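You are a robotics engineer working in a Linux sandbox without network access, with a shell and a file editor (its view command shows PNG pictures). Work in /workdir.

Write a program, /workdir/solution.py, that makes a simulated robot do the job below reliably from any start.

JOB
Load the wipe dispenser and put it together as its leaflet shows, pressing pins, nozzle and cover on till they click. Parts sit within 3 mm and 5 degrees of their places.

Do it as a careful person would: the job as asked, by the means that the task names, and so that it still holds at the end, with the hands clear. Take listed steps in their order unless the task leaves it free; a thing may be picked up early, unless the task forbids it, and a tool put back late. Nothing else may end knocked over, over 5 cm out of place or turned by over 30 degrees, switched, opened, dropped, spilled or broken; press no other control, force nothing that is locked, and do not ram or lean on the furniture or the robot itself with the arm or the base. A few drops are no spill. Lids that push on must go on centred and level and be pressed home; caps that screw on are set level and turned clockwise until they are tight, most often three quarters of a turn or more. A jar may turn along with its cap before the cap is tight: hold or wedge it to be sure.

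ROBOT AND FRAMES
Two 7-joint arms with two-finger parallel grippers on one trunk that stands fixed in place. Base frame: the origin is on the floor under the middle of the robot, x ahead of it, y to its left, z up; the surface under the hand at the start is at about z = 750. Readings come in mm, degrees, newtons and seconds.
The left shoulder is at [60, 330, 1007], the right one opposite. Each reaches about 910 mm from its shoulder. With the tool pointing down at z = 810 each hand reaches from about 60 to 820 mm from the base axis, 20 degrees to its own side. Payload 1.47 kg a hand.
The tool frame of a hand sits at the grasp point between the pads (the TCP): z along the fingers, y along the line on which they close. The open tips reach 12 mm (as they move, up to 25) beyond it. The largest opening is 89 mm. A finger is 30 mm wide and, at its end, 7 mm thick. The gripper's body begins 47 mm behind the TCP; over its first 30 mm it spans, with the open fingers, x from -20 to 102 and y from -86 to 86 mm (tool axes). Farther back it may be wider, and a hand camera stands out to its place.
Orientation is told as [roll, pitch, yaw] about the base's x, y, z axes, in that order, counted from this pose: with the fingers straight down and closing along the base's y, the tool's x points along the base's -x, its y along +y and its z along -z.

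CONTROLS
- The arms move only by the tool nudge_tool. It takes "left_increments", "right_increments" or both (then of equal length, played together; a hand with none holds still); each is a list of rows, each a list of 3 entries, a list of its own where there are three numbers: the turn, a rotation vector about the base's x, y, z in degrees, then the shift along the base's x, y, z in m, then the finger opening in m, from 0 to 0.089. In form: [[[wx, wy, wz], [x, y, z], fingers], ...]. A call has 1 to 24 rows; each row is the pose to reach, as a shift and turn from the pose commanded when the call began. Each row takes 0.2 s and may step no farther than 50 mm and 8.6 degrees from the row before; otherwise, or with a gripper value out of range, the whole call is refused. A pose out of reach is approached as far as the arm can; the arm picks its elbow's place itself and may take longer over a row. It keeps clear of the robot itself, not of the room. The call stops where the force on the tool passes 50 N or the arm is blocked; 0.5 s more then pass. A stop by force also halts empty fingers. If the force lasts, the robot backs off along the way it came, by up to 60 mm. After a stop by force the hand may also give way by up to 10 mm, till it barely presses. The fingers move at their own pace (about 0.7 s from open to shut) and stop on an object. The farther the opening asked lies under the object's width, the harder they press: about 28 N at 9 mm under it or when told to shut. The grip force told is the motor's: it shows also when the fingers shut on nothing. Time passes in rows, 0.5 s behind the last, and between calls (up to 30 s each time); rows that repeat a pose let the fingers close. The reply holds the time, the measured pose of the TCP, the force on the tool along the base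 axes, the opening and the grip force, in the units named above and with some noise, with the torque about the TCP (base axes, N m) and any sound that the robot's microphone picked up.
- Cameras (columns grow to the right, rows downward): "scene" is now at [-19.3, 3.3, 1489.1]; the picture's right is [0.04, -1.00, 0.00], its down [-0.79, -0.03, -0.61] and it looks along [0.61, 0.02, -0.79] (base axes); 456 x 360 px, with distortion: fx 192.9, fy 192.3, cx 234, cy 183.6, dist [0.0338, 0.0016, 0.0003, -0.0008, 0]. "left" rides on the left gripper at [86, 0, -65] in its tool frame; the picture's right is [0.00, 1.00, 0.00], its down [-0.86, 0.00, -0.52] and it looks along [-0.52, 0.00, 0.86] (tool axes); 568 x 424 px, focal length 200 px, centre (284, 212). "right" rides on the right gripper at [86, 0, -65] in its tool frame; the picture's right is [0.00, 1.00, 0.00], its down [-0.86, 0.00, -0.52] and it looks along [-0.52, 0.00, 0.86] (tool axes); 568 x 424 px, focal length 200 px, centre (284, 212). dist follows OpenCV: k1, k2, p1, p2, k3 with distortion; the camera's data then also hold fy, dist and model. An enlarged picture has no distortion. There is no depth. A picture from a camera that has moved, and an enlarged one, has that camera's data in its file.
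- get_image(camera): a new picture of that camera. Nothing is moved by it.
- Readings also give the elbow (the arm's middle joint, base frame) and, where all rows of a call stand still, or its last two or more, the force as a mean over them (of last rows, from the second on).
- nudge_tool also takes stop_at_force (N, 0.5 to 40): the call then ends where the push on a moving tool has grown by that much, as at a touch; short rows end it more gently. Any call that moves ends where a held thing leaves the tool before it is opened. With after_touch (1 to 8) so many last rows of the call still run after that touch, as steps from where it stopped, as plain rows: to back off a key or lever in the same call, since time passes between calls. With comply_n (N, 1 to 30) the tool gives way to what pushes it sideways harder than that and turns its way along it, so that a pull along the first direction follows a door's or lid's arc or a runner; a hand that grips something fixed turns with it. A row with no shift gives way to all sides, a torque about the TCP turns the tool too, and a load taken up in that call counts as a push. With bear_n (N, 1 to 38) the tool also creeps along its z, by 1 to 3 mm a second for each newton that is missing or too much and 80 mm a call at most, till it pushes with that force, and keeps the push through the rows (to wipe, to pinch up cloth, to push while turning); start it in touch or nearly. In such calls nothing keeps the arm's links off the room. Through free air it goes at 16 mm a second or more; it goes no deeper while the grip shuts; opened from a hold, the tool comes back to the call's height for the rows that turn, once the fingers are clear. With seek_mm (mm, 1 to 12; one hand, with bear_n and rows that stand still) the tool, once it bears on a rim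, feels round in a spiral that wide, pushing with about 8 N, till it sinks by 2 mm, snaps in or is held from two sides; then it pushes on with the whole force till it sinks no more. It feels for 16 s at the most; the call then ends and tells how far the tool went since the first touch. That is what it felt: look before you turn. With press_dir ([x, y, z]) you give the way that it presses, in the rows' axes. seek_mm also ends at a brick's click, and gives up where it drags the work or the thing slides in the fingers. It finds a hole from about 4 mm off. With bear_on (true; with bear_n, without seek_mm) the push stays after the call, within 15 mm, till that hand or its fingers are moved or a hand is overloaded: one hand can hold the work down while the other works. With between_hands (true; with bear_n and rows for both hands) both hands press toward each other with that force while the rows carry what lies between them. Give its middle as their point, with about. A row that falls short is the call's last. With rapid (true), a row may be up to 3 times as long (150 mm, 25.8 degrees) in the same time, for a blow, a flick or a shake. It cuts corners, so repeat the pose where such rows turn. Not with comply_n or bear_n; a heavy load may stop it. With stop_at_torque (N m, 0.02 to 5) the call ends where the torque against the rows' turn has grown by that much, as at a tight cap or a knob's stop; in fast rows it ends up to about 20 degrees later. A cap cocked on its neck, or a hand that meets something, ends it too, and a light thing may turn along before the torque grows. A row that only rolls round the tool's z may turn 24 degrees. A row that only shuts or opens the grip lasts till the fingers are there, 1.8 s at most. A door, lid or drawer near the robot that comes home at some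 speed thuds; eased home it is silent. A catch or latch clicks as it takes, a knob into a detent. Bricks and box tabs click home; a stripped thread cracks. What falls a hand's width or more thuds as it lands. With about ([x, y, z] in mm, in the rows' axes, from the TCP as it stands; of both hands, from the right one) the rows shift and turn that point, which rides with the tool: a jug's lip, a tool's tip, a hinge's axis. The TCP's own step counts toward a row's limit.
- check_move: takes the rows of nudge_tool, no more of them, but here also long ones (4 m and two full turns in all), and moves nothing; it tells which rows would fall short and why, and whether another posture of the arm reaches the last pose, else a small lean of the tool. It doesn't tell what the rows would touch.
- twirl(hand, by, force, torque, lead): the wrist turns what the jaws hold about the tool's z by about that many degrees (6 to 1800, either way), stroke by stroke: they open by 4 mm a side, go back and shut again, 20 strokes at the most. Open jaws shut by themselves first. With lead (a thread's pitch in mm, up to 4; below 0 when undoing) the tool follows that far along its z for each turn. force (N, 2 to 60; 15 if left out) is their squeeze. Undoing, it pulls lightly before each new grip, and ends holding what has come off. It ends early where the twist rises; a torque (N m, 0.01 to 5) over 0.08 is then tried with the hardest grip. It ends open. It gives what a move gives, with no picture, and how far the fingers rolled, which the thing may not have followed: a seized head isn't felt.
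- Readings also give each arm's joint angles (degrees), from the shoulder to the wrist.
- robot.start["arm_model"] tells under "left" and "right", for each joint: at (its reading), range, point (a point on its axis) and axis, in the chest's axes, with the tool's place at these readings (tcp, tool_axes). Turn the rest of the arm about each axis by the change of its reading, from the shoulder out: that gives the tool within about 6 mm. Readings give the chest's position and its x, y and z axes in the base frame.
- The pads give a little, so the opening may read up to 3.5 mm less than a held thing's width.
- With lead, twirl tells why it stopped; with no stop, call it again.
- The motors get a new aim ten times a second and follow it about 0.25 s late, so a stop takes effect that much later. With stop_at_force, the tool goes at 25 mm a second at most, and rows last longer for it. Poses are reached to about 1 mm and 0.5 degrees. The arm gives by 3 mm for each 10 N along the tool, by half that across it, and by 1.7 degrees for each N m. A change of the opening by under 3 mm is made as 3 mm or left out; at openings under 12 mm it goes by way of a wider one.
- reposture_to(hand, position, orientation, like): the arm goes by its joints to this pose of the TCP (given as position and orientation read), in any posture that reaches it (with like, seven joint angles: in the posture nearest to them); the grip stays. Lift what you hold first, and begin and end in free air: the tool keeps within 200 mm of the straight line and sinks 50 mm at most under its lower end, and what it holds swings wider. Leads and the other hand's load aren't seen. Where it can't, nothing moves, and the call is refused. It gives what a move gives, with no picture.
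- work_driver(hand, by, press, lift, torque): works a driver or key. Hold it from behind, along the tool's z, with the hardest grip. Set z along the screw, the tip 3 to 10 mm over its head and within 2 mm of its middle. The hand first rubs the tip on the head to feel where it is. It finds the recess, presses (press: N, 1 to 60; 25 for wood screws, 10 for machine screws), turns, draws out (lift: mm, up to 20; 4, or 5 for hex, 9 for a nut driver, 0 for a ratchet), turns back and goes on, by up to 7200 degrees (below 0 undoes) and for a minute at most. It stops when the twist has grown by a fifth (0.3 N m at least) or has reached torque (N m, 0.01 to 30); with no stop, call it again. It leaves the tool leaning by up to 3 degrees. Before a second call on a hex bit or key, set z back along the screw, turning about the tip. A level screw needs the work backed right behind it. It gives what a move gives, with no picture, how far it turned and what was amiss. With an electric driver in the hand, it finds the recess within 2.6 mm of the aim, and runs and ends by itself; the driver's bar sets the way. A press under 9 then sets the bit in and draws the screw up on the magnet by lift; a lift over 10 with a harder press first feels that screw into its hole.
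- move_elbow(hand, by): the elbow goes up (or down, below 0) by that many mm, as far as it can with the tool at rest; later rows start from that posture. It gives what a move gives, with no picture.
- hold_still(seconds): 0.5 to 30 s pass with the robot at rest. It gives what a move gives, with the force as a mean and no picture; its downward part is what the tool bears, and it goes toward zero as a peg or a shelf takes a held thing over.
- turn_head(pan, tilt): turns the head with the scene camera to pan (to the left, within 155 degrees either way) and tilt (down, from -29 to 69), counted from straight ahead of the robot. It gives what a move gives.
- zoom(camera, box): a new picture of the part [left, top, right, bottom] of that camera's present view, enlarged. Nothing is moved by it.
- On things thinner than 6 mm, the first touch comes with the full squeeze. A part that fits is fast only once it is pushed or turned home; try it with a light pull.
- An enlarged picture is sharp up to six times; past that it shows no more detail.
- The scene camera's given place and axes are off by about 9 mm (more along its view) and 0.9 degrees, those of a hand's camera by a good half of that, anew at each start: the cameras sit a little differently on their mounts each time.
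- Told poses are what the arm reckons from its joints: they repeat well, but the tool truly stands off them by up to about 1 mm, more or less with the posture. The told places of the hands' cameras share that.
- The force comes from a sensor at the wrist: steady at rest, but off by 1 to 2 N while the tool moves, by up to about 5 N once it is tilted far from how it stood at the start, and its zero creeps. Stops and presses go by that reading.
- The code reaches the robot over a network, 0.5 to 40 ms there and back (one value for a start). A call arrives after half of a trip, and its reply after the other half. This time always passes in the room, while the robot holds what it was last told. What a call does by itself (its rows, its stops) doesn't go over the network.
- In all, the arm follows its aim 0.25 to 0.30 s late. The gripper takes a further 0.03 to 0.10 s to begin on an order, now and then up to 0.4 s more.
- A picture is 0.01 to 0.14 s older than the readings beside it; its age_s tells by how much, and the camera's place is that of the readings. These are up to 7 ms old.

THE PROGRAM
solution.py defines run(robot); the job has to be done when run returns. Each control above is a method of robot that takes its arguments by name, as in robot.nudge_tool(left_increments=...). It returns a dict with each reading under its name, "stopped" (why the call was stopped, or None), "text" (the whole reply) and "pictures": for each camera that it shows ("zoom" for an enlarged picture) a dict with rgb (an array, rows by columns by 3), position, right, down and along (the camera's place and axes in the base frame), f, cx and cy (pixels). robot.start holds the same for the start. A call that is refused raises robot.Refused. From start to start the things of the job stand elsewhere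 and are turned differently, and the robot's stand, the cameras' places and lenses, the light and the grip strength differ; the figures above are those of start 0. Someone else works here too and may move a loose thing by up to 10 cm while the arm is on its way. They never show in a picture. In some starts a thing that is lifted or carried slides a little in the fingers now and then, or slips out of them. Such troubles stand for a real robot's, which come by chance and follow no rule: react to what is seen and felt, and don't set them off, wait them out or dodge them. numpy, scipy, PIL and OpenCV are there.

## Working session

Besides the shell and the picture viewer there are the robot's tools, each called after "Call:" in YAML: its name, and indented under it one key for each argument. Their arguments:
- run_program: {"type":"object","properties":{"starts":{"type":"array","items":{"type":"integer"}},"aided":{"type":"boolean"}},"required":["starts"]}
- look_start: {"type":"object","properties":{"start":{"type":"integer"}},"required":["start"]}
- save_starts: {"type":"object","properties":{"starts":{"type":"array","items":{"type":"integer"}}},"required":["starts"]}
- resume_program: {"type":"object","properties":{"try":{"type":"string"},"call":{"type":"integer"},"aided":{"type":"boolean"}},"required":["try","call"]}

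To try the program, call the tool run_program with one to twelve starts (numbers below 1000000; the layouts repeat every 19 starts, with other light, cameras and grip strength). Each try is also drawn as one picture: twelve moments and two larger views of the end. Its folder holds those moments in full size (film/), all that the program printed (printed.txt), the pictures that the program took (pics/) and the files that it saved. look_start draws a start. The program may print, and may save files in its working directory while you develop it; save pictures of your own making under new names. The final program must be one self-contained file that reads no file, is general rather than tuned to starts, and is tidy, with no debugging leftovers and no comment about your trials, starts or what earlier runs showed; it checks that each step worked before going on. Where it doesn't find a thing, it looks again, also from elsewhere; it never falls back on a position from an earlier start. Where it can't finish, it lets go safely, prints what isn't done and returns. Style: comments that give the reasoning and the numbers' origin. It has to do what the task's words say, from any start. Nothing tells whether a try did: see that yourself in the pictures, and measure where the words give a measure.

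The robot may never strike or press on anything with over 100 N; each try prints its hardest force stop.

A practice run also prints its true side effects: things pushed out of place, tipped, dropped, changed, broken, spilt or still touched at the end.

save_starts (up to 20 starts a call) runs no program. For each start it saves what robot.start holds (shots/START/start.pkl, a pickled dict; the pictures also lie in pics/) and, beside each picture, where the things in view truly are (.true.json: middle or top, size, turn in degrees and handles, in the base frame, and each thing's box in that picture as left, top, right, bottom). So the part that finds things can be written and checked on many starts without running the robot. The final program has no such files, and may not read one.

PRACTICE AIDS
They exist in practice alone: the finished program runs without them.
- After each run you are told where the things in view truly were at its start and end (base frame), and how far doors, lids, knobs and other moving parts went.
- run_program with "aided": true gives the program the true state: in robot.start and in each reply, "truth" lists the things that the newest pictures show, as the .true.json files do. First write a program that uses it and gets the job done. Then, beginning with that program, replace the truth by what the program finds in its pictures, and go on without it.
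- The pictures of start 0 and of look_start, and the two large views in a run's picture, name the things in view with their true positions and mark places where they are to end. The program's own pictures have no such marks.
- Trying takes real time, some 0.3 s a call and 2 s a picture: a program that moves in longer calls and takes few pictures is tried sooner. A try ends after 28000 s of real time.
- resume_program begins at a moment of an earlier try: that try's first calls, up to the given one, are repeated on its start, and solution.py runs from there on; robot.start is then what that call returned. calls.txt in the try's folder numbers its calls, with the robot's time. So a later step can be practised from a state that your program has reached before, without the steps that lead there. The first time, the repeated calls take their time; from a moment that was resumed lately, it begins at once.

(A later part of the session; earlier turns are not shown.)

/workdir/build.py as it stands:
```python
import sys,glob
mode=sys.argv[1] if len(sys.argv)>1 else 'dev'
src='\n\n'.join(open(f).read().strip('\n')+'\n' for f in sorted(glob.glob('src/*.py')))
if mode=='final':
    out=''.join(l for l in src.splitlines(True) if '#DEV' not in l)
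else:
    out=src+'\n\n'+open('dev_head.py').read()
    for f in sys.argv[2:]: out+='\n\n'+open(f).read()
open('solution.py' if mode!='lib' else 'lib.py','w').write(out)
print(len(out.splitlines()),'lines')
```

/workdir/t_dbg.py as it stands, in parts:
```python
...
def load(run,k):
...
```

```bash
cd /workdir; cat src/i_job.py
```

```text
# ---------------------------------------------------------------- the job

TRIES = 12  # for each step; drawing a part out of a corner may take several
# Where to try a part, in steps of its play along the case's x and y, while it finds no way in.
PROBES = [(0, 0), (0, 0), (1, 0), (-1, 0), (0, 1), (0, -1), (1, 1), (-1, -1), (1, -1), (-1, 1)]


def seated(shape, T, seat):
    """Whether a part at T is in its seat, or needs only a push from above to get there."""
    shift = offset(seat, T)[0]
    lean, swing = angle(T[:3, 2], UP), angle(T[:3, 0], seat[:3, 0])
    if shape in STANDING:
        return norm(shift[:2]) < 2.5 and lean < 10 and shift[2] < STANDING[shape] + 3
    return (norm(shift[:2]) < 2.8 and lean < 3.5 and min(swing, 180 - swing) < 4
            and shift[2] < {WINDOW: 46}.get(shape, 3))


class Job:
    def __init__(self, robot):
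        self.arms = [Arm(robot, side) for side in ('left', 'right')]
        self.scene = Scene(self.arms)
        self.eyes, self.planner = Eyes(self.scene), Planner(self.scene)
        self.refused = robot.Refused
        self.todo = list(STEPS)
        self.placed = None  # the part of the present step, once it is let go at its seat

    @property
    def carrier(self):
        return next((arm for arm in self.arms if arm.held), None)

    def survey(self):
        wanted = [shape for shape, _ in self.todo]
        for part in (self.placed, self.carrier and self.carrier.held):
            if part:
                wanted.remove(part.shape)
        self.eyes.survey(wanted, self.todo[0])

    # ------------------------------------------------------------ taking and letting go

    def sight(self, arm, part, earlier=()):
        """Measures a loose part anew in an enlarged shot, together with earlier ones."""
        shape, T, others = part.shape, part.pose, self.scene.screens([part])
        shot = arm.look(around(shape, T, 6 if earlier else 14))
        lean = angle(T[:3, 2], UP) % 90
        slack, axes = (TIPPED if 2 < lean < 88 else LEVEL), np.eye(3)
        if shape is WINDOW and T[2, 2] > 0.98:
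            slack, axes = SLOTTED, levelled(T, 0)[:3, :3]
        if earlier:  # two views tell the height as well
            slack = np.maximum(slack, (0, 0, 1.5, 0, 0, 0))
            T, share = fit(shape, T, [shot, *earlier], slack, others, 2, axes=axes)
        else:
            T, share = fit(shape, T, [shot], slack, others, shift=8, axes=axes)
            if share < 0.8:
                at = apply(T, shape.middle + 6 * (shape is PIN) * UP)
                T, share = max((T, share), locate(self.scene, shape, shot, at, heading(T[:3, 0]), others),
                               key=lambda result: result[1])
        mark(shot, shape, T, share)  #DEV
        log('near' if earlier else 'far', T, share)  #DEV
        if share < 0.5:
            self.eyes.doubt(part)
            raise Retry(f'the {shape.name} is not where it was')
        # What seems to reach into the ground is measured too low.
        part.put(raised(T, -gap(apply(T, shape.skin), self.scene.ground(), 0)))
        return shot

    def pick(self, parts, goal):
        """Takes one of the parts, if possible so that it can go straight to goal."""
        plan = self.planner.choose(parts, goal)
        for noise in (0, 1.5, 3):  # in a tight place each new look would call for a new plan
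            if plan is None:
                self.drag(parts)
                raise Retry(f'the {parts[0].shape.name} lies where the fingers do not fit')
            part, arm, grasp, T = plan
            log('pick', part.shape.name, arm.side, T @ DOWN, grasp.width, grasp.wide, grasp.short)  #DEV
            arm.order = grasp.wide
            self.planner.failed.append((arm, T))  # till the hand has got there
            self.eyes.go(arm, T @ pose((0, 0, -HOVER)))
            self.planner.failed.pop()
            far = self.sight(arm, part)
            T = self.planner.adjust(arm, part, grasp, T, noise)
            if T is not None:
                break
            plan = self.planner.choose(parts, goal)
        else:
            self.eyes.doubt(part)
            raise Retry(f'no grasp on the {part.shape.name} holds good at a close look')
        arm.order = grasp.wide
        self.eyes.go(arm, T @ pose((0, 0, -28)))
        hold = inverse(part.pose) @ T
        self.sight(arm, part, [far])
        T = part.pose @ hold
        self.planner.failed.append((arm, T))
        arm.align(T @ pose((0, 0, -20)), 1.0)
        for _ in range(2):  # the force reading alone may end a move, as it is 1 to 2 N off
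            if arm.feel(offset(arm.aim, T)[0], 3, 4.0) and norm(offset(arm.tool, T)[0]) > 1.5:
                log('touch at pick', offset(arm.tool, T)[0])  #DEV
                continue
            break
        if norm(offset(arm.tool, T)[0]) > 3:
            self.eyes.doubt(part, 150)
            raise Retry(f'the fingers met something beside the {part.shape.name}')
        arm.grip(grasp.shut)
        log('gripped', arm.opening, arm.squeeze, offset(arm.tool, T)[0])  #DEV
        if not max(grasp.width - 5, grasp.shut + 1) < arm.opening < grasp.width + 3:
            arm.grip(grasp.wide)
            self.eyes.doubt(part)
            raise Retry(f'the fingers missed the {part.shape.name}')
        self.planner.failed.pop()
        # The fingers draw the part to their middle and square; along them it stays as it lay.
        shift, turn = offset(np.eye(4), inverse(arm.tool) @ T)
        arm.taken = pose(shift * (1, 0, 1), pitch=turn[1]) @ inverse(grasp.tool)
        part.holder, part.local = arm, arm.taken
        arm.held, arm.grasp = part, grasp
        arm.glide(raised(arm.aim, 40), 10)
        return arm

    def drag(self, parts):
        """Draws one of the parts into the open: at 4 N the rubber fingertips hold it better
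        than the board does. In any case the parts are then looked for anew."""
        plan = next(((part, *way) for part in parts if (way := self.planner.to_drag(part))), None)
        if plan:
            part, arm, T, shift = plan
            log('drag', part.shape.name, part.pose, shift)  #DEV
            arm.order = 0
            self.eyes.go(arm, raised(T, 60))
            self.sight(arm, part)
            arm.glide(raised(T, 25))
            if arm.feel(-30 * UP, 1.5, 2):
                arm.play([arm.aim] * 2 + line(arm.aim, moved(arm.aim, shift), 8), bear_n=4,
                         press_dir=[0, 0, -1])
                arm.aim = arm.tool
                part.put(moved(part.pose, shift))
            arm.lift(70)
        for part in parts:
            self.eyes.doubt(part, 150)
        self.planner.failed = []

    def in_hand(self, arm):
        """Measures how the part lies between the fingers: it may have slid, or swung about them."""
        part, shape = arm.held, arm.held.shape
        shot = arm.look(around(shape, part.pose, 10))
        slack, swings = (1, 1, 2, 1, 2.5, 1), (0, -10, 10, -20, 20)
        if shape in (PAD, NOZZLE):
            shape = shape.squashed(part.local[1, :3], arm.opening / arm.grasp.width)
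        elif arm.grasp.width == WINDOW.size[1]:  # seen edge on, it shows no more than a slide
            slack, swings = (0.3, 0.15, 4, 0.15, 0.3, 0.15), (0,)
        pinch = pose((0, 0, tip_reach(arm.opening) - 6))
        best, most = None, 0.45
        for swing, slide in itertools.product(swings, (0, 4, 8)):
            guess = arm.tool @ pinch @ pose(pitch=swing) @ inverse(pinch) @ arm.taken
            T, share = fit(shape, raised(guess, -slide), [shot], slack, axes=arm.tool[:3, :3])
            if share - 0.1 * bool(swing) > most + 0.03:
                best, most = T, share - 0.1 * bool(swing)
            if most > 0.9:
                break
        if best is not None:
            mark(shot, part.shape, best, most)  #DEV
            part.put(best, arm)
        log('in hand', apply(part.local, shape.middle) - apply(arm.taken, shape.middle), offset(arm.taken, part.local)[1], most)  #DEV

    def release(self, arm, play=8):
        part, arm.held = arm.held, None
        part.put(part.pose)
        arm.grip(max(arm.grasp.width + play, 14))
        arm.glide(raised(arm.aim, 70), 15)

    def lay_down(self, arm, goal):
        """Lays the held part on a free place of the board, ready to be taken to goal."""
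        part, shape = arm.held, arm.held.shape
        self.in_hand(arm)
        T = self.planner.stopover(arm, part, arm.grasp, goal)
        self.eyes.go(arm, raised(T, 30))
        if arm.feel(-30 * UP, 3) and arm.tool[2, 3] - T[2, 3] > 6:
            self.planner.taken.append(part.middle)
            for other in self.scene.loose():
                if norm(other.middle - part.middle) < 200:
                    self.eyes.doubt(other)
            raise Retry(f'something lies where the {shape.name} was to go')
        if topples(shape, arm.grasp):
            self.release(arm, 60)
            self.eyes.doubt(part)
            return
        self.release(arm)
        # It comes to rest on the side that is lowest.
        down = part.pose[:3, 1 if shape is WINDOW else 2]
        level = down * (1, 1, 0) if shape is PIN else np.sign(down[2]) * UP
        T = moved(part.pose, turn=np.cross(down, level) / max(norm(np.cross(down, level)), 1e-9) * angle(down, level))
        part.put(settle(shape, T, -UP, self.scene.ground()))
        log('staged', part.pose)  #DEV

    # ------------------------------------------------------------ setting in

    def insert(self, arm, seat):
        """Sets the held part in at its seat. False if that can't be done with the present hold."""
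        scene, eyes = self.scene, self.eyes
        part, shape, short = arm.held, arm.held.shape, arm.grasp.short
        rim = {PIN: LID_TOP, NOZZLE: COLLAR_TOP, COVER: COLLAR_TOP + 9}.get(shape, CASE_TOP) - seat[2, 3]
        play = {WINDOW: 0.8, PIN: 1.5}.get(shape, 2.0)  # what clearance and chamfers forgive
        # From this height over its seat on, a part is guided and can be let go.
        enough = {WINDOW: 44, PAD: 8, REFILL: 8, PLATE: 8}.get(shape, rim - 2.5)

        def target(height, probe=(0, 0)):
            return scene.case.pose @ moved(seat, (*np.multiply(probe, play), height)) @ inverse(part.local)

        def plan(seats):
            """Of these seats, which are alike, the one that the hand gets to best."""
            tools = [scene.case.pose @ raised(S, short + 2) @ inverse(part.local) for S in seats]
            put = self.planner.best(arm, tools, (arm.grasp.width, arm.grasp.width + 8), [part], 3, 70)
            return put and next((S,) for S, T in zip(seats, tools) if T is put[1])

        for k, probe in enumerate(PROBES):
            # The hand stays turned as it is, so that the probes work against one and the same error.
            if not (chosen := (k and plan([seat])) or plan(alike(shape, seat))):
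                return False
            seat = chosen[0]
            # Seen from two heights with the hand turned as it will be, the seat and the part
            # share the errors of camera and arm, which then cancel. The first look is from as
            # steeply above as the arm allows.
            looks = [moved(target(rim + up), -target(0)[:3, 0] * (aside, aside, 0))
                     for up, aside in ((70, 40), (34, 40), (20, 40), (34, 0), (12, 0))[shape is not PIN:]]
            eyes.go(arm, next((T for T in looks if scene.room_at(arm, T) > 4), looks[-1]))
            self.in_hand(arm)
            shots = [eyes.top_shot(arm)]
            if not eyes.track(shots):
                eyes.retrieve_case()
                continue
            if not plan([seat]):
                continue
            arm.glide(target(rim + 10))
            self.in_hand(arm)
            if shape in (WINDOW, *STANDING):
                eyes.track(shots + [eyes.top_shot(arm)], 0)
            arm.align(target(rim + 4, probe), 0.4 * play)
            log('aligned', probe, offset(arm.tool, target(rim + 4, probe))[0])  #DEV
            height = self.lower(arm, target(0)[2, 3], short, rim, enough)
            if height < enough:
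                self.release(arm, 20 if shape is PIN else 8)  # a pin may sway
                stands = shape in STANDING or (shape is WINDOW and height > 2)
                part.put(scene.case.pose @ raised(seat, height * stands), scene.case)
                self.placed = part
                return True
            arm.glide(raised(arm.aim, rim + 10 - height), 10)
        self.planner.missed = arm
        return False

    def lower(self, arm, home, short, rim, enough):
        """Lowers the held part by touch; returns how far it then is over its seat.

        home is the tool's height with the part in its seat. Under the rim, rubbing may end
        a move early, so it goes on with a little more force."""
        arm.clicks, zero, shape = 0, arm.force, arm.held.shape
        for force in (3, 5, 8):
            try:
                arm.feel((home + (short or -3.5) - arm.tool[2, 3]) * UP, 2, force)
            except Slipped:
                if arm.tool[2, 3] - home > enough:
                    raise
                return arm.tool[2, 3] - home
            height = arm.tool[2, 3] - home
            log('lowered', arm.held.shape.name, bool(arm.stopped), height, arm.force)  #DEV
            if height < (enough if shape is PIN else short + 2.5) or (force > 3 and height > rim - 2):
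                break
        # A pin that merely stands in its hole may topple out. It takes 6 to 10 N to make it stick.
        if shape is PIN and height < enough:
            for push in arm.bear_down(zero):
                if push > 13 or arm.tool[2, 3] - home < short + 0.7:
                    break
            height = arm.tool[2, 3] - home
            log('stuck', height, push)  #DEV
            arm.play([arm.tool] * 2)
        return height

    def lose(self, part):
        """Forgets where a part is; it will be looked for where it was last."""
        self.eyes.doubt(part)
        self.placed = None

    def check(self, arm, seat):
        """Looks whether the part that was let go stands in its seat: from where the hand is,
        and, if that leaves a doubt, from other sides."""
        scene, part = self.scene, self.placed
        for yaw, tilt in ((None, None), (25, 12), (115, -14), (205, 38)):
            if yaw and not self.eyes.view(arm, part.middle, 200, (yaw, yaw + 30), (tilt, 12, -5, 28)):
                continue
            if part.shape is LID:  # it hides the case's rim, and may have drawn the case along
                scene.lid = part
                self.eyes.track([self.eyes.top_shot(arm)])
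                scene.lid = None
            home = scene.case.pose @ seat
            # A window that was let go high in its grooves may have slid down by itself.
            slid = part.shape is WINDOW and part.pose[2, 3] > home[2, 3] + 3
            for guess in (part.pose, home) if slid else (part.pose,):
                T, share = self.eyes.in_case(arm, part.shape, guess, [part])
                if share > 0.65 and seated(part.shape, T, home):
                    return T
        self.lose(part)
        raise Retry(f'the {part.shape.name} does not sit right')

    def steady(self, pin):
        """Lays one hand's shut fingertips on the lid, ready to hold it down. Returns that arm."""
        if not (found := self.planner.to_steady(pin)):
            return None
        arm, T = found
        arm.order = 0
        self.eyes.go(arm, raised(T, 14))
        arm.feel(-20 * UP, 2)
        self.scene.active = None  # it stays while the other hand works
        return arm

    def push_home(self, part, seat, helper):
        """Presses a part down with the shut fingertips: till it clicks, or, if it has no click, till
        it is felt to stand on its seat. Returns the arm and how high the part then is over its seat."""
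        shape = part.shape
        point = apply(part.pose, (shape.size[2] + 8) * UP)
        arms = [a for a in self.arms if a is not helper]
        if not (found := self.planner.to_touch(part, point, arms, (0, 6, 12))):
            raise Retry(f'the {shape.name} cannot be reached')
        arm, over = found
        # The case stands on the board, whose height is known better than one look tells the case's.
        home = over[2, 3] - point[2] + self.scene.board[2, 3] + seat[2, 3] + shape.size[2]
        arm.order = 0
        self.eyes.go(arm, raised(over, 10))
        arm.align(over, 0.8)
        zero = arm.force
        arm.feel((home - 3 - over[2, 3]) * UP, 2)
        if helper:  # only now, as a stop at a touch takes the push off both hands
            helper.bear(15)
        for push in arm.bear_down(zero):
            height, clicked = arm.tool[2, 3] - home, any(a.clicks for a in self.arms)
            if push > (41 if shape in STANDING else 12) or height < -5:
                break
            if clicked and height < 1.5 and push > (15 if height < 0.5 else 22):
                break
        arm.lift(50)
        return arm, height

    def press(self, part, seat):
        """Presses a part home, and looks whether it is.

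        A pin sits only 9 mm inside the case's foot, where the jolt of its snap can tip the
        light case out from under the finger. So the other hand holds the far half down."""
        helper = self.steady(part) if part.shape is PIN else None
        try:
            arm, height = self.push_home(part, seat, helper)
        finally:
            if helper:
                helper.lift(50)
                self.scene.park(helper)
        part.put(self.scene.case.pose @ raised(seat, height * (height > 2)), self.scene.case)
        if height < -4:
            self.lose(part)
            raise Retry(f'the {part.shape.name} is not in its seat')
        self.check(arm, seat)
        if height > 2:
            raise Retry(f'the {part.shape.name} does not go home')

    def step(self):
        """Does the first of the steps that are still to do, going on from where it has got to."""
        shape, seat = self.todo[0]
        for _ in range(5):
            goal = self.scene.case.pose @ seat
            if self.eyes.doubts or not (self.placed or self.carrier or self.scene.loose(shape)):
                self.survey()
            for part in self.scene.loose(shape):
                if seated(shape, part.pose, goal):  # it has fallen into place
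                    part.put(part.pose, self.scene.case)
                    self.placed = part
            if self.placed:
                break
            if not (self.carrier or self.scene.loose(shape)):
                raise Retry(f'no {shape.name} is to be seen')
            arm = self.carrier or self.pick(self.scene.loose(shape), goal)
            if arm.grasp.final and self.insert(arm, seat):
                seen = self.check(arm, seat)
                if shape in (WINDOW, *STANDING):  # it is pressed where it stands
                    self.placed.put(seen, self.scene.case)
            else:
                self.lay_down(arm, goal)
        if not self.placed:
            raise Retry(f'the {shape.name} does not go in')
        if shape in STANDING or (shape is WINDOW and self.placed.local[2, 3] > seat[2, 3] + 1):
            self.press(self.placed, seat)
        if shape is LID:
            self.scene.lid = self.placed
        self.placed = self.planner.missed = None
        for arm in self.arms:
            arm.clicks = 0
        self.todo.pop(0)

    def secure(self):
        """A pin that lies at the board's edge, or beside the board, may roll off the table at
        the first jolt. It is laid in a safe place before anything else is touched."""
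        goal = self.scene.case.pose @ next(seat for shape, seat in STEPS if shape is PIN)
        if not self.carrier:
            self.survey()
        for _ in range(4):
            risky = [p for p in self.scene.loose(PIN) if abs(p.pose[2, 2]) < 0.7
                     and self.scene.inset(apply(p.pose, 21 * UP)) < 12]
            if not (risky or self.carrier):
                break
            self.lay_down(self.carrier or self.pick(risky, goal), goal)

    # ------------------------------------------------------------ keeping at it

    def recover(self, trouble):
        arm = self.scene.active
        if arm is None:
            return
        if isinstance(trouble, Slipped):
            arm = self.carrier
            self.lose(arm.held)
            arm.held = None
        # Up, over whatever may lie there now, but no farther than the arm reaches with ease.
        arm.aim, chain = arm.tool, arm.chain
        way = line(arm.aim, raised(arm.aim, max(TABLE_TOP + 190 - arm.aim[2, 3], 0)), 15)
        least = min(chain.ease(arm.joints), 0) - 5
        arm.play(list(itertools.takewhile(lambda T: chain.ease(chain.solve(T, arm.joints)) > least, way)))

    def persist(self, action):
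        """Does the action, starting anew after each trouble."""
        trouble = None
        for _ in range(TRIES):
            try:
                if trouble:
                    self.recover(trouble)
                return action()
            except (Retry, self.refused) as error:
                trouble = error
                log('RETRY', trouble)  #DEV
        raise Retry(trouble)

    def let_go(self):
        """Puts down what a hand still holds: on a free place or, failing that, right below."""
        arm = self.carrier
        if arm is None:
            return
        try:
            self.lay_down(arm, self.scene.case.pose @ self.todo[0][1])
        except Retry:
            if arm.held:
                arm.feel((TABLE_TOP - arm.aim[2, 3]) * UP, 3)
                self.release(arm)

    def withdraw(self):
        self.let_go()
        for arm in sorted(self.arms, key=lambda a: a is not self.scene.active):
            self.scene.park(arm)


def run(robot):
    job = Job(robot)
    try:
        job.persist(job.eyes.prepare)
        job.persist(job.secure)
        while job.todo:
            job.persist(job.step)
        print('The dispenser is loaded and put together.')
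    except Retry as trouble:
        print(f'Stopped: {trouble}. Not done:', ', '.join(shape.name for shape, _ in job.todo))
    try:
        job.persist(job.withdraw)
    except Retry as trouble:
        print(f'The hands are not parked: {trouble}.')
```

```bash
cd /workdir; cat dev_head.py | head -120; cat x_run.py; cat v.py; cat sm.sh; ls runs/046_start154 | head -20
```

```text
import pickle, time, sys, traceback
SHOTS=[]; TRUTH={}; T0=time.time(); VERBOSE=True
import warnings; warnings.simplefilter('ignore')
def fmt(T): return '[%s | %s]'%(' '.join('%.1f'%v for v in T[:3,3]),' '.join('%.1f'%v for v in Rotation.from_matrix(T[:3,:3]).as_euler('xyz',degrees=True)))
NCALL=[0]; LOG=open('log.txt','w') if __name__!='lib' else sys.stdout
def log(*a):
    print('%4d'%NCALL[0],*[fmt(x) if isinstance(x,np.ndarray) and x.shape==(4,4) else (np.round(x,2) if isinstance(x,(float,np.ndarray)) else x) for x in a],flush=True,file=LOG)
def trace(arm,n,opt):
    NCALL[0]+=1
    if VERBOSE or arm.stopped:
        extra=[l for l in arm.text.split('\n') if 'sound' in l.lower() or 'heard' in l.lower() or 'click' in l.lower()]
        log('     .',arm.side[0],n,opt or '',arm.tool@DOWN,'F',arm.force,'w',arm.opening,arm.squeeze,'q',arm.joints.round().astype(int).tolist(),(arm.stopped or '')[:110],*extra)
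def keep(shot,reply):
    NCALL[0]+=1
    p=reply['pictures']['zoom']
    shot.n=len(SHOTS)
    SHOTS.append(dict(jpg=cv2.imencode('.png',p['rgb'])[1],f=p['f'],cx=p['cx'],cy=p['cy'],side=shot.arm.side,tool=shot.tool,opening=shot.arm.opening,mount=shot.arm.mount,truth=reply.get('truth'),call=NCALL[0],marks=[],screens=[(s.name,T) for s,T in shot.screens]))
    if reply.get('truth'): TRUTH['last']=reply['truth']
def mark(shot,shape,T,q=None):
    if hasattr(shot,'n'): SHOTS[shot.n]['marks'].append((shape.name,T,q)); SHOTS[shot.n]['mount']=shot.arm.mount
def dump(extra=None): pickle.dump(dict(shots=SHOTS,hunts=HUNTS,extra=extra),open('shots.pkl','wb'))
def hunted(scene,shape,shots,point,T,share):
    HUNTS.append(dict(shape=shape.name,shots=[s.n for s in shots],point=point,T=T,share=share,board=scene.board,parts=[(p.shape.name,p.pose,p.holder is not None) for p in scene.parts],call=NCALL[0]))
    if T is not None:
        for s in shots: mark(s,shape,T,share)
HUNTS=[]
def save(job,k):
    sc=job.scene
    st=dict(arms=[dict(mount=a.mount,aim=a.aim,order=a.order) for a in job.arms],board=sc.board,
        parts=[(p.shape.name,p.local,p.holder is not None) for p in sc.parts],active=sc.active and sc.active.side,k=k,ncall=NCALL[0],start={x:v for x,v in START[0].items() if x!='truth'} if k<=0 else None)
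    pickle.dump(st,open('state%02d.pkl'%k,'wb'))
    log('STATE',k)
START=[None]
def restore(robot,path,k):
    st=pickle.load(open(f'{path}/state{k:02d}.pkl','rb')); first=pickle.load(open(f'{path}/state00.pkl','rb'))['start']
    class R: start=first; Refused=robot.Refused
    job=Job(R); now=robot.hold_still(seconds=0.5); START[0]=first; sc=job.scene
    SH={v.name:v for v in globals().values() if isinstance(v,Shape)}
    for a,d in zip(job.arms,st['arms']): a.robot=robot; a.note(now); a.__dict__.update(d); a.aim=a.aim if norm(offset(a.aim,a.tool)[0])<3 else a.tool
    sc.board=st['board']
    for n,T,inside in st['parts']:
        p=Part(SH[n],T); sc.parts.append(p)
        if n=='case': sc.case=p
        if inside: p.holder=sc.case
        if inside and n=='lid': sc.lid=p
    sc.active={a.side:a for a in job.arms}.get(st['active']); NCALL[0]=st['ncall']+1
    job.todo=job.todo[max(k,0):]
    return job
RESUME=None; LAST=13
def hook(job,k): pass
def run(robot):
    job=None
    try:
        if RESUME: job=restore(robot,*RESUME)
        else:
            START[0]=robot.start; job=Job(robot)
            job.persist(job.eyes.prepare); save(job,-1)
        if not RESUME or RESUME[1]<0: job.persist(job.secure)
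        while 13-len(job.todo)<LAST:
            save(job,13-len(job.todo)); hook(job,13-len(job.todo)); job.persist(job.step)
        save(job,LAST)
        job.persist(job.withdraw)
        print('DONE')
    except Exception as e: traceback.print_exc(file=LOG); print('FAILED at',job and 13-len(job.todo),repr(e)[:100])
    log('real',time.time()-T0); dump()
import sys; sys.path.insert(0,'/workdir')
from vw import *
ims=[]
for a in sys.argv[3:]:
    run,cs=a.split(':'); D=loadrun(run)['shots']
    for c in map(int,cs.split(',')):
        for i,p in enumerate(D):
            if p['call']==c:
                s=mkshot(p); last={}
                for n,T,q in p['marks']: last[(n,tuple((T[:3,3]/15).round()))]=(n,T,q)
                ims.append(draw(s,[(SH[n],T) for n,T,q in last.values()],label='%s c%d %s'%(run[-2:],p['call'],' '.join('%.2f'%q for _,_,q in last.values() if q is not None))))
sheet(ims,cols=min(int(sys.argv[1]),len(ims)),scale=float(sys.argv[2]))
#!/bin/bash
# sm.sh PREFIX : retries per run
for d in /workdir/runs/$1*/; do echo "== $(basename $d) $(tail -1 $d/printed.txt | cut -c1-90)"; grep 'RETRY\|swing refused\| drag \| hunt ' $d/log.txt | sed -E 's/ RETRY the / /; s/\[[^]]*\]//g; s/ +/ /g' | cut -c1-75 | head -${N:-14} | tr '\n' ';'; echo; done
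calls.txt
film
film.png
log.txt
pics
printed.txt
shots.pkl
solution.py
state10.pkl
state11.pkl
```

```bash
cd /workdir; grep -n "RETRY\|hunt\|spot\|pick" runs/046_start154/printed.txt | cut -c1-170 | head -60
```

```text
(no output)
```

```bash
cd /workdir; grep -v "      \. " runs/046_start154/log.txt | cut -c1-170 | sed -n 1,200p | grep -v " press " | tail -70; sed -n '/^ 70[0-9]\|^ 71[0-9]/p' runs/046_start154/log.txt | cut -c1-220
```

```text
 710 near [292.3 139.3 759.2 | 45.5 2.4 -88.4] 0.81
 713 gripped 34.7 4.1 [ 0.35 -0.42 -0.5 ]
 716 RETRY the nozzle slipped out of the fingers
 721 in case [2.6 3.5 80.0 | 0.2 -0.1 -0.0] 0.25
 722 in case [2.8 3.8 82.3 | 0.2 -0.5 0.0] 0.19
 723 in case [2.7 4.2 84.5 | 0.3 -0.6 -0.0] 0.19
 732 hunt nozzle [527.39  37.44 797.51] None 0.0 3
 780 in case [-3.1 3.9 80.1 | -0.2 0.1 -0.0] 0.22
 781 in case [-3.3 3.9 82.3 | -0.2 0.1 -0.0] 0.21
 782 in case [-3.4 3.9 84.5 | -0.2 0.1 -0.0] 0.2
 791 hunt nozzle [499.87  10.31 797.51] None 0.0 3
 791 RETRY no nozzle is to be seen
 840 in case [-4.5 -1.7 80.1 | 0.1 0.1 -0.0] 0.23
 841 in case [-4.7 -1.7 82.2 | -0.1 0.0 0.0] 0.21
 842 in case [-4.9 -1.7 84.5 | -0.1 -0.0 0.0] 0.21
 850 hunt nozzle [499.87  10.31 797.51] None 0.0 3
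 850 RETRY no nozzle is to be seen
 899 in case [-3.0 3.0 80.0 | -0.1 0.1 0.0] 0.18
 900 in case [-3.0 2.8 82.3 | -0.1 0.1 -0.0] 0.2
 901 in case [-3.1 2.7 84.6 | -0.0 0.0 0.0] 0.21
 909 hunt nozzle [499.87  10.31 797.51] None 0.0 3
 909 RETRY no nozzle is to be seen
 958 in case [-2.8 3.5 80.0 | 0.0 0.1 0.0] 0.21
 959 in case [-3.3 3.4 82.4 | 0.0 -0.0 0.0] 0.24
 960 in case [-3.3 3.6 84.5 | 0.0 0.1 -0.0] 0.21
 969 hunt nozzle [499.87  10.31 797.51] None 0.0 3
 969 RETRY no nozzle is to be seen
1018 in case [-4.5 -1.8 80.0 | 0.0 0.1 -0.0] 0.22
1019 in case [-4.7 -1.8 82.2 | -0.0 0.0 0.0] 0.22
1020 in case [-4.9 -1.7 84.5 | -0.2 0.0 0.0] 0.18
1028 hunt nozzle [499.87  10.31 797.51] None 0.0 3
1028 RETRY no nozzle is to be seen
1077 in case [-3.1 2.8 80.1 | -0.2 0.1 -0.0] 0.18
1078 in case [-3.2 2.6 82.4 | -0.0 0.0 0.0] 0.18
1079 in case [-3.2 2.7 84.4 | -0.0 0.1 -0.0] 0.19
1087 hunt nozzle [499.87  10.31 797.51] None 0.0 3
1087 RETRY no nozzle is to be seen
1136 in case [-3.2 3.5 80.0 | 0.0 0.0 -0.0] 0.23
1137 in case [-3.2 3.7 82.3 | -0.1 -0.0 -0.0] 0.23
1138 in case [-3.3 3.7 84.6 | -0.1 0.1 -0.0] 0.22
1147 hunt nozzle [499.87  10.31 797.51] None 0.0 3
1147 RETRY no nozzle is to be seen
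1196 in case [-4.5 -1.9 80.1 | 0.1 0.1 -0.0] 0.21
1197 in case [-4.6 -1.8 82.3 | 0.0 0.0 -0.0] 0.21
1198 in case [-4.8 -1.7 84.5 | -0.0 -0.0 0.0] 0.18
1206 hunt nozzle [499.87  10.31 797.51] None 0.0 3
1206 RETRY no nozzle is to be seen
1255 in case [-3.2 2.6 80.0 | -0.0 0.1 0.0] 0.2
1256 in case [-3.1 2.9 82.2 | -0.1 0.2 0.0] 0.17
1257 in case [-3.5 2.7 84.4 | 0.0 0.1 -0.0] 0.19
1265 hunt nozzle [499.87  10.31 797.51] None 0.0 3
1265 RETRY no nozzle is to be seen
1314 in case [-3.2 3.5 80.0 | 0.1 0.0 0.0] 0.22
1315 in case [-3.1 3.7 82.3 | -0.0 0.0 -0.0] 0.22
1316 in case [-3.4 3.7 84.6 | -0.0 0.0 -0.0] 0.2
1325 hunt nozzle [499.87  10.31 797.51] None 0.0 3
1325 RETRY no nozzle is to be seen
1374 in case [-4.7 -2.0 80.0 | -0.0 0.0 -0.0] 0.23
1375 in case [-4.8 -1.9 82.3 | -0.0 0.0 0.0] 0.19
1376 in case [-5.1 -1.9 84.5 | -0.1 -0.0 0.0] 0.2
1384 hunt nozzle [499.87  10.31 797.51] None 0.0 3
1384 RETRY no nozzle is to be seen
Traceback (most recent call last):
  File "solution.py", line 2258, in run
    save(job,13-len(job.todo)); hook(job,13-len(job.todo)); job.persist(job.step)
                                                            ~~~~~~~~~~~^^^^^^^^^^
  File "solution.py", line 2161, in persist
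    raise Retry(trouble)
<run_path>.Retry: no nozzle is to be seen
1384 real 1589.08
 700      . l 3  [470.0 85.7 874.3 | -1.9 -0.1 60.0] F [-3.8   2.93 44.05] w 0.0 21.8 q [24, 7, 6, 125, -1, 46, -88] 
 700 press 874.3 [-4.22  2.91 44.12] [-0.7  0.3] False
 701      . l 8  [469.1 86.3 924.8 | -1.7 0.1 60.0] F [0.14 0.04 0.12] w 0.0 22.8 q [24, 3, 7, 121, 0, 54, -89] 
 702      . r 6  [500.6 -49.9 916.3 | -29.2 -8.8 162.9] F [-0.94  0.28 -0.14] w 0.0 22.9 q [25, 6, -1, 124, 41, 44, 14] 
 703      . r 0 reposture [349.3 -350.4 1040.4 | -0.1 0.1 89.8] F [-0.3  0.2  0.2] w 0.0 22.5 q [-6, -38, 2, 138, 1, 80, 85] 
 704      . r 3  [349.7 -350.0 1040.2 | 0.1 0.2 89.9] F [-0.45  0.25  0.03] w 0.0 22.5 q [-6, -37, 2, 138, 1, 80, 85] 
 705 in case [-75.2 -28.8 61.9 | -0.1 -0.1 -0.0] 1.0
 705 STATE 11
 705 pick nozzle left [264.5 140.2 784.9 | 11.2 -26.1 -17.6] 38 54 3
 706      . l 0 reposture [216.9 134.9 872.8 | 11.3 -26.0 -17.8] F [-0.1 -0.4 -0.1] w 0.0 23.1 q [72, -47, 0, 175, -36, 52, -101] 
 707      . l 3  [217.1 134.9 872.7 | 11.3 -25.9 -17.7] F [ 0.12 -0.43 -0.24] w 54.0 0.0 q [71, -47, 0, 174, -36, 52, -101] 
 708 far [291.2 139.0 758.7 | 41.5 0.9 -89.4] 0.98
 709      . l 4  [251.5 136.8 811.1 | 10.8 -25.4 -14.3] F [ 0.69 -0.65 -0.61] w 54.0 0.0 q [56, -26, 0, 174, -54, 32, -89] 
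 710 near [292.3 139.3 759.2 | 45.5 2.4 -88.4] 0.81
 711      . l 3  [253.5 136.4 802.4 | 13.4 -28.5 -14.7] F [ 0.32 -0.52 -0.3 ] w 54.0 0.0 q [54, -21, 4, 172, -61, 32, -79] 
 712      . l 7 {'stop_at_force': 4.0} [263.4 137.8 785.2 | 13.4 -28.5 -14.7] F [ 0.  -0.6 -0.3] w 54.0 0.1 q [50, -14, 5, 170, -71, 29, -72] 
 713      . l 4  [263.1 138.8 785.4 | 13.8 -28.6 -14.8] F [-0.34 -0.67  1.2 ] w 34.7 4.1 q [50, -14, 5, 170, -70, 30, -72] 
 713 gripped 34.7 4.1 [ 0.35 -0.42 -0.5 ]
 714      . l 6  [263.4 138.1 824.7 | 13.8 -28.6 -14.8] F [ 0.05 -0.35 -0.32] w 34.7 3.7 q [56, -26, 3, 172, -55, 36, -87] 
 715      . l 3  [263.5 137.9 860.5 | 13.8 -28.6 -14.8] F [-0.21  0.01  0.  ] w 34.7 4.8 q [60, -36, 1, 172, -46, 44, -97] 
 716      . l 0 reposture [524.9 34.8 921.0 | 0.2 15.1 45.2] F [0.3 0.5 0. ] w 32.8 0.0 q [26, 21, 2, 97, 15, 68, -114] stopped (left hand): the held thing left the tool; the commanded pose is now the measured one
 716 RETRY the nozzle slipped out of the fingers
 717      . l 2  [524.8 35.1 940.3 | 0.1 15.1 45.2] F [ 0.4  0.4 -0.1] w 32.8 0.1 q [25, 20, 2, 95, 15, 70, -114] 
 718      . l 0 reposture [521.2 108.3 961.2 | -0.0 12.1 95.2] F [ 0.3  0.4 -0.2] w 32.8 0.1 q [26, 4, -5, 114, 13, 56, -70] 
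 719      . l 3  [521.3 107.8 961.2 | -0.0 12.0 95.0] F [ 0.31  0.27 -0.11] w 32.8 0.1 q [26, 4, -5, 114, 13, 56, -70] 
```

```bash
cd /workdir; for d in runs/0[2-4]*/; do if [ -f $d/log.txt ]; then s=$(grep 'RETRY.*slipped' $d/log.txt | sed -E 's/ RETRY the / /; s/ slipped.*//' | tr '\n' ';'); [ -n "$s" ] && echo "$(basename $d) [$(tail -1 $d/printed.txt | cut -c1-50)] $s"; fi; done; ls -d runs/0[2-4]*/ | wc -l
```

```text
020_start7 [FAILED at 9 Retry('the corner pin does not go home]  369 corner pin;
021_start19 [FAILED at 9 Retry('the corner pin cannot be reache]  164 side window;
021_start21 [FAILED at 4 Retry('no side window is to be seen')]  362 side window; 434 side window;
021_start22 [DONE]  107 wipe refill; 206 side window;
024_start39 [DONE]  120 wipe refill; 198 side window;
024_start43 [FAILED at 10 Retry('the corner pin cannot be grasp]  143 weight plate;
024_start45 [FAILED at 5 Retry('the side window cannot be grasp]   99 moisture pad; 186 side window;
024_start46 [FAILED at 5 Retry('the side window cannot be grasp]  150 wipe refill;
024_start48 [FAILED at 0 Retry('no moisture pad is to be seen')]   72 moisture pad;
026_start40 [FAILED at 4 Retry('the side window lies where the ]  221 side window; 537 side window;
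026_start45 [DONE]  207 side window;
026_start48 [FAILED at 4 Slipped('the side window slipped out o]  133 weight plate; 640 side window;
026_start51 [FAILED at 5 Retry('the side window lies where the ]   68 moisture pad; 346 side window;
026_start52 [FAILED at 4 Retry('the fingers missed the side win]  171 side window; 335 side window;
026_start53 [FAILED at 4 Slipped('the side window slipped out o]   90 wipe refill; 698 side window;1420 side window;
026_start56 [FAILED at 5 Retry('no side window is to be seen')]  185 side window; 229 side window;
027_start57 [FAILED at 5 Retry('the side window lies where the ]  276 side window; 292 side window;
027_start60 [FAILED at 5 Retry('there is no place to lay the si]  332 side window;
027_start69 [DONE]  339 side window;
027_start73 [DONE]  171 wipe refill; 325 side window;
028_start61 [FAILED at 0 TypeError("can't multiply sequence by ]   69 moisture pad;
029_start59 [DONE]  176 side window;
030_start88 [DONE]  219 side window;
031_start76 [DONE]  458 nozzle;
031_start77 [DONE]  159 side window;
031_start90 [DONE]  179 side window; 259 side window;
036_start114 [DONE]   90 wipe refill; 288 corner pin;
036_start115 [DONE]  330 corner pin;
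036_start124 [DONE]   94 wipe refill; 249 corner pin; 403 corner pin;
042_start141 [DONE]  457 side window;
043_start156 [DONE]  195 side window; 215 side window; 296 corner pin;
043_start157 [FAILED at 10 Retry(Retry('no grasp on the corner p]  130 wipe refill;
046_start154 [FAILED at 11 Retry(Retry('no nozzle is to be seen']  716 nozzle;
103
```

```bash
cd /workdir; python3 build.py lib; python3 v.py 3 0.9 046_start154:720,726,729,732 ; grep -n "" runs/046_start154/log.txt | sed -n '/ 72[0-9] \| 73[0-9] /p' | cut -c1-150 | head -30; python3 - <<'E'
import pickle
D=pickle.load(open('/workdir/runs/046_start154/shots.pkl','rb'))['shots']
print([p['call'] for p in D][:70])
E
```

```text
2222 lines
274: 721 in case [2.6 3.5 80.0 | 0.2 -0.1 -0.0] 0.25
275: 722 in case [2.8 3.8 82.3 | 0.2 -0.5 0.0] 0.19
276: 723 in case [2.7 4.2 84.5 | 0.3 -0.6 -0.0] 0.19
277: 724      . l 0 reposture [528.5 27.1 980.1 | -0.1 -13.9 94.8] F [ 0.5 -0.2 -0.3] w 32.8 0.0 q [38, 25, -2, 81, -10, 84, -46] 
278: 725      . l 3  [528.5 27.1 980.2 | -0.1 -13.8 94.8] F [ 0.41 -0.12 -0.26] w 32.8 0.2 q [38, 25, -2, 81, -10, 84, -46] 
279: 727      . l 0 reposture [538.0 38.1 979.7 | -0.1 -14.0 -174.9] F [0.5 0.3 0.1] w 32.8 0.1 q [30, 28, -3, 76, 9, 88, 31] 
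280: 728      . l 3  [537.8 38.0 979.8 | -0.1 -13.9 -175.0] F [0.49 0.36 0.02] w 32.8 0.0 q [30, 28, -3, 76, 9, 88, 31] 
281: 730      . l 0 reposture [456.3 30.7 966.2 | -0.2 11.9 -175.0] F [ 0.  -0.1 -0.3] w 32.8 0.0 q [38, 0, 2, 120, -11, 52, 51] 
282: 731      . l 3  [457.5 31.6 966.0 | -0.2 12.0 -175.0] F [ 0.29 -0.06 -0.34] w 32.8 0.0 q [38, 0, 2, 120, -11, 52, 51] 
283: 732 hunt nozzle [527.39  37.44 797.51] None 0.0 3
284: 733      . l 0 reposture [428.1 280.2 1051.2 | -0.1 12.0 94.9] F [ 0.5  0.2 -0.4] w 32.8 0.1 q [2, -22, -1, 126, 12, 75, -87] 
285: 734      . l 3  [427.9 279.9 1051.2 | -0.1 12.0 94.9] F [ 0.47  0.25 -0.23] w 32.8 0.1 q [2, -22, -1, 126, 12, 75, -87] 
286: 736      . l 0 reposture [350.5 350.0 1040.4 | 0.2 -0.0 -90.1] F [0.4 0.5 0.2] w 32.8 0.1 q [-5, -38, 1, 138, 1, 80, 85] 
287: 737      . l 3  [350.5 350.1 1040.4 | 0.2 0.0 -90.2] F [ 0.24  0.22 -0.13] w 32.8 0.0 q [-5, -38, 1, 138, 1, 80, 85] 
288: 738      . r 0 reposture [429.1 -260.3 1051.4 | 0.1 11.9 -95.0] F [-0.5  0.2  0. ] w 0.0 22.9 q [5, -22, -2, 126, 12, 74, -84] 
289: 739      . r 3  [429.0 -260.4 1051.4 | 0.1 11.9 -95.1] F [-0.53  0.26  0.06] w 0.0 22.3 q [5, -22, -2, 126, 12, 74, -84] 
[446, 450, 453, 456, 459, 462, 467, 470, 473, 478, 481, 482, 485, 488, 493, 496, 499, 502, 507, 510, 513, 516, 519, 522, 525, 528, 531, 535, 540, 543, 546, 551, 554, 557, 560, 561, 566, 569, 572, 575, 578, 581, 584, 587, 590, 596, 598, 601, 604, 607, 612, 615, 618, 623, 626, 627, 630, 633, 634, 639, 642, 645, 648, 651, 654, 657, 660, 663, 667, 668]
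```

```bash
cd /workdir; python3 - <<'E'
import pickle
D=pickle.load(open('/workdir/runs/046_start154/shots.pkl','rb'))['shots']
print([p['call'] for p in D if 700<p['call']<800])
E
python3 v.py 3 0.9 046_start154:720,726,729,732; ls -la pics/m1.png; cat vw.py
```

```text
[705, 708, 710, 720, 721, 722, 723, 726, 729, 732, 735, 740, 745, 748, 753, 756, 759, 762, 767, 770, 773, 776, 779, 780, 781, 782, 785, 788, 791, 795]
-rw-r--r-- 1 agent agent 1031632 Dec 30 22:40 pics/m1.png
import sys,pickle,glob,importlib
from lib import *
import lib
from pk import sheet
SH={v.name:v for v in vars(lib).values() if isinstance(v,Shape)}
class FA: pass
def loadrun(run):
    d=sorted(glob.glob(f'/workdir/runs/{run}*/shots.pkl'))[-1]
    return pickle.load(open(d,'rb'))
def mkshot(p,mount=None):
    a=FA(); a.tool=p['tool']; a.mount=p['mount'] if mount is None else mount; a.side=p['side']
    rgb=cv2.imdecode(p['jpg'],1)
    scr=[(fingers(round(p['opening'])) if n=='fingers' else SH[n],T) for n,T in p['screens']]
    s=Shot(dict(rgb=rgb,f=p['f'],cx=p['cx'],cy=p['cy']),a,scr); s.raw=rgb; s.p=p
    return s
def draw(shot,items,others=(),label=''):
    im=(255*(shot.raw/255)**0.75).astype(np.uint8).copy()
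    for sh,T in items:
        e=Edges(shot,sh,T,others)
        if len(e.uv)==0: continue
        g,st=e.search(0.9); good=(np.abs(g)<np.maximum(0.5*e.scale,1))&(st>EDGE_MIN)
        for (u,v),g in zip(e.uv,good): cv2.circle(im,(int(u*16-8),int(v*16-8)),14,(0,255,0) if g else (255,0,0),-1,cv2.LINE_AA,4)
    cv2.putText(im,label,(3,18),0,0.6,(255,255,0),2)
    return im
if __name__=='__main__':
    D=loadrun(sys.argv[1])['shots']; sel=sys.argv[2]
    if sel.startswith('c'):
        a,b=map(int,sel[1:].split(':')); idx=[i for i,p in enumerate(D) if a<=p['call']<=b]
    else: idx=eval(f'list(range(len(D)))[{sel}]') if ':' in sel else eval(f'[{sel}]')
    ims=[]
    for i in idx:
        p=D[i]; s=mkshot(p); last={}
        for n,T,q in p['marks']: last[(n,tuple((T[:3,3]/15).round()))]=(n,T,q)
        ims.append(draw(s,[(SH[n],T) for n,T,q in last.values()],label='%d c%d %s %s'%(i,p['call'],p['side'][0],' '.join('%.2f'%q for _,_,q in last.values() if q is not None))))
    cols=int(sys.argv[3]) if len(sys.argv)>3 else 4
    sheet(ims,cols=min(cols,len(ims)),scale=float(sys.argv[4]) if len(sys.argv)>4 else 0.7)
```

View /workdir/pics/m1.png

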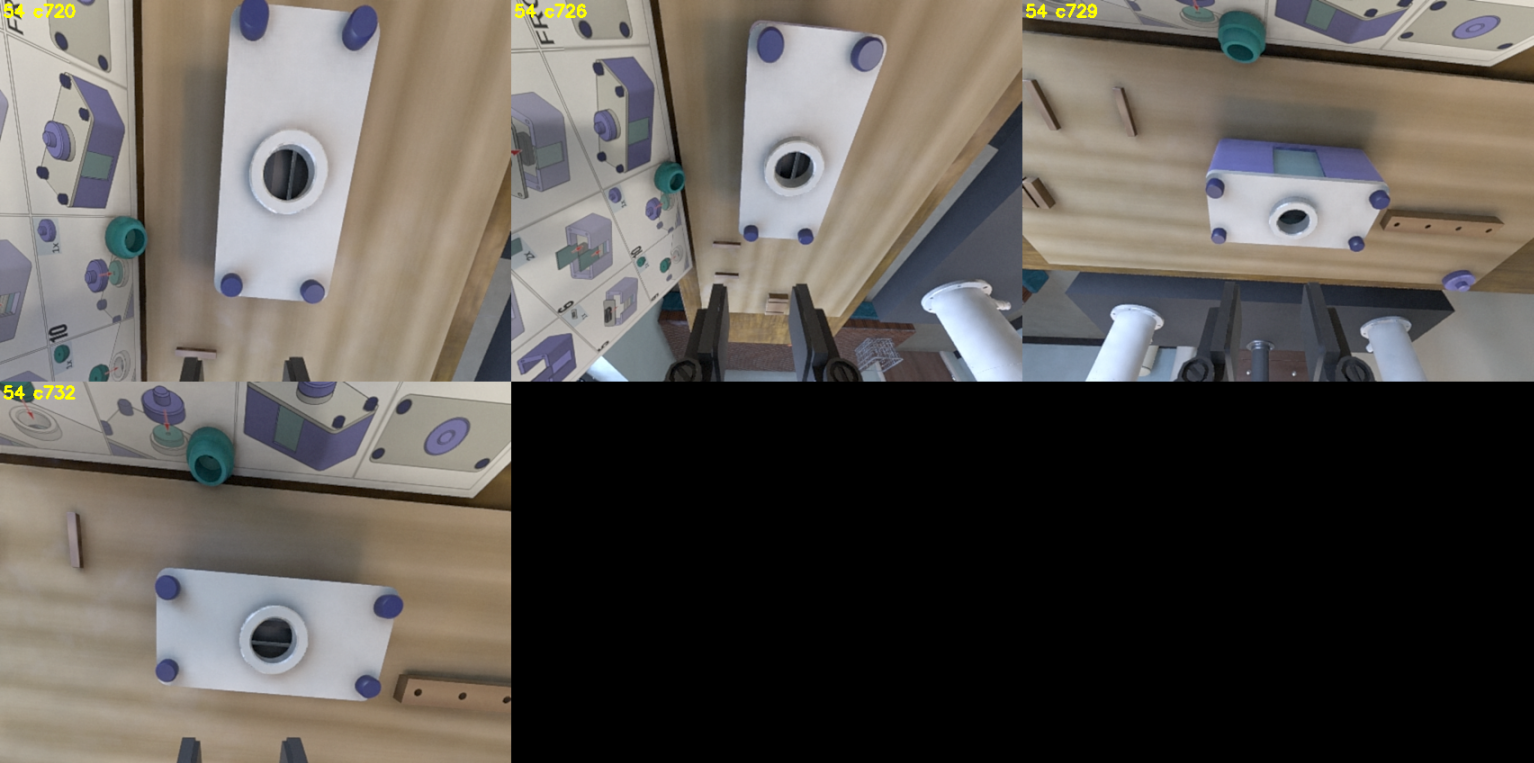

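```bash
cd /workdir; cat t_hunt.py; cat x_drop.py | head -60; cat t_rand.py | head -80
```

```text
from vw import *
import time
def hunts(prefix):
    for d in sorted(glob.glob(f'/workdir/runs/{prefix}*/shots.pkl')):
        R=pickle.load(open(d,'rb'))
        for k,h in enumerate(R.get('hunts',[])):
            sc=Scene([]); sc.board=h['board']
            for n,T,inside in h['parts']:
                p=Part(SH[n],T); sc.parts.append(p)
                if n=='case': sc.case=p
            shots=[mkshot(R['shots'][n]) for n in h['shots']]
            tr={tuple(np.round(x['centre'])) for n in h['shots'] for x in R['shots'][n]['truth'] or [] if h['shape'] in x['name']}
            tr=[np.array(c) for c in tr if all(norm(p.middle-c)>8 for p in sc.parts if p.shape is SH[h['shape']])]
            yield d.split('/')[-2],k,h,sc,shots,tr
if __name__=='__main__':
  for pre in sys.argv[1:]:
    for name,k,h,sc,shots,tr in hunts(pre):
        sh=SH[h['shape']]; t0=time.time(); T,q=discover(sc,sh,shots,h['point'])
        near=[c for c in tr if np.abs(c-h['point'])[:2].max()<150]
        e=min([norm(apply(T,sh.middle)-c) for c in tr] or [999]) if T is not None else -1
        print(name,k,sh.name,'near' if near else 'away','q %.2f (was %.2f) err %.0f'%(q,h['share'],e),'%.0fs'%(time.time()-t0),flush=True)
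import zlib
DROP={'now':False,'set':None,'g':None}
PICK=lambda g: set(g.choice(4,1).tolist())|{4,5}
def hook(job,k):
    if DROP['set'] is None:
        g=DROP['g']=np.random.default_rng(zlib.crc32(START[0]['pictures']['scene']['rgb'].tobytes()))
        DROP['set']=PICK(g); print('drops',sorted(DROP['set']))
    DROP['now']=k in DROP['set']
_swing=Arm.swing
def swing(self,target,joints):
    if not(self.held and DROP['now']): return _swing(self,target,joints)
    DROP['now']=False; g=DROP['g']
    way=[self.chain.place(q)[0] for q in np.linspace(self.joints,joints,8)[1:-1]]
    P=[T for e in zip([self.aim,*way],[*way,target]) for T in line(*e,45)]
    k=int(len(P)*g.uniform(0.45,1.0))
    if k>16: self.play(P[:k-12]); P=P[k-12:]; k=12
    P=(P+[P[-1]]*4)[:k+4]; w=min(self.opening+25,89)
    rows=[[t.tolist(),(s/1000).tolist(),(w if i>=k-2 else self.order)/1000] for i,(s,t) in enumerate(offset(self.aim,T) for T in P)]
    self.note(self.robot.nudge_tool(**{f'{self.side}_increments':rows})); self.aim=self.tool; trace(self,len(rows),'DROP')
    raise Slipped('DROPPED '+self.held.shape.name)
Arm.swing=swing
from t_plan import *
def rnd(seed):
    g=np.random.default_rng(seed); sc,case=world(seed%19)
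    bx,by=g.choice([405,455,505,555,605]),g.choice([-40,10,60,110])
    old=sc.board; sc.board=pose((bx,by,762),yaw=-90); case.put(sc.board@CASE_ON_BOARD)
    sc.parts=[case]
    sh=[REFILL,PLATE,LID,NOZZLE,COVER,PIN,PAD][seed%7]
    for _ in range(100):
        lx=g.uniform(-330,330); ly=-160+g.uniform(-15,40); A=sc.board@pose((lx,ly,0),yaw=g.uniform(0,360))
        if sh is PIN: A=A@pose(pitch=90)
        tilt=0
        if ly<-160 and sh is not PIN:
            tilt={REFILL:15,PAD:15,PLATE:22,LID:14,NOZZLE:30,COVER:26}[sh]; A=moved(A,turn=(0,-tilt,0))
        A=settle(sh,A,-UP,sc.ground())
        if gap(apply(A,sh.skin),sc.things(),20)>10: break
    p=Part(sh,A); sc.parts.append(p)
    return sc,case,p,tilt
if __name__=='__main__':
  bad=0
  for seed in range(int(sys.argv[1]),int(sys.argv[2])):
    sc,case,part,tilt=rnd(seed); pl=Planner(sc); sh=part.shape; m0=part.middle; y0=heading(part.pose[:3,0])
    seat=[s for x,s in STEPS if x is sh][-1]; goal=case.pose@seat; o=''
    try:
      for k in range(3):
        part,arm,g,T=pl.choose([part],goal) or fail()
        o+=arm.side[0]+'%.0f'%g.cost
        A=T@inverse(g.tool); keep=arm.tool; arm.tool=T; part.put(A,arm)
        if g.final and pl.to_put(arm,part,g.tool,g.width,raised(goal,g.short)): break
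        arm.tool=pl.stopover(arm,part,g,goal); P=part.pose
        if sh is PIN: P=pose(P[:3,3],pitch=90,yaw=heading(P[:3,2]))
        part.put(settle(sh,P,-UP,sc.ground())); arm.tool=keep; o+='>'
      else: o+='LOOP'
    except Retry as e: o+='FAIL '+str(e)
    if 'FAIL' in o or 'LOOP' in o: bad+=1; print(seed,sh.name,m0.round(),round(y0),tilt,sc.board[:2,3],o,flush=True)
  print('bad',bad)
```

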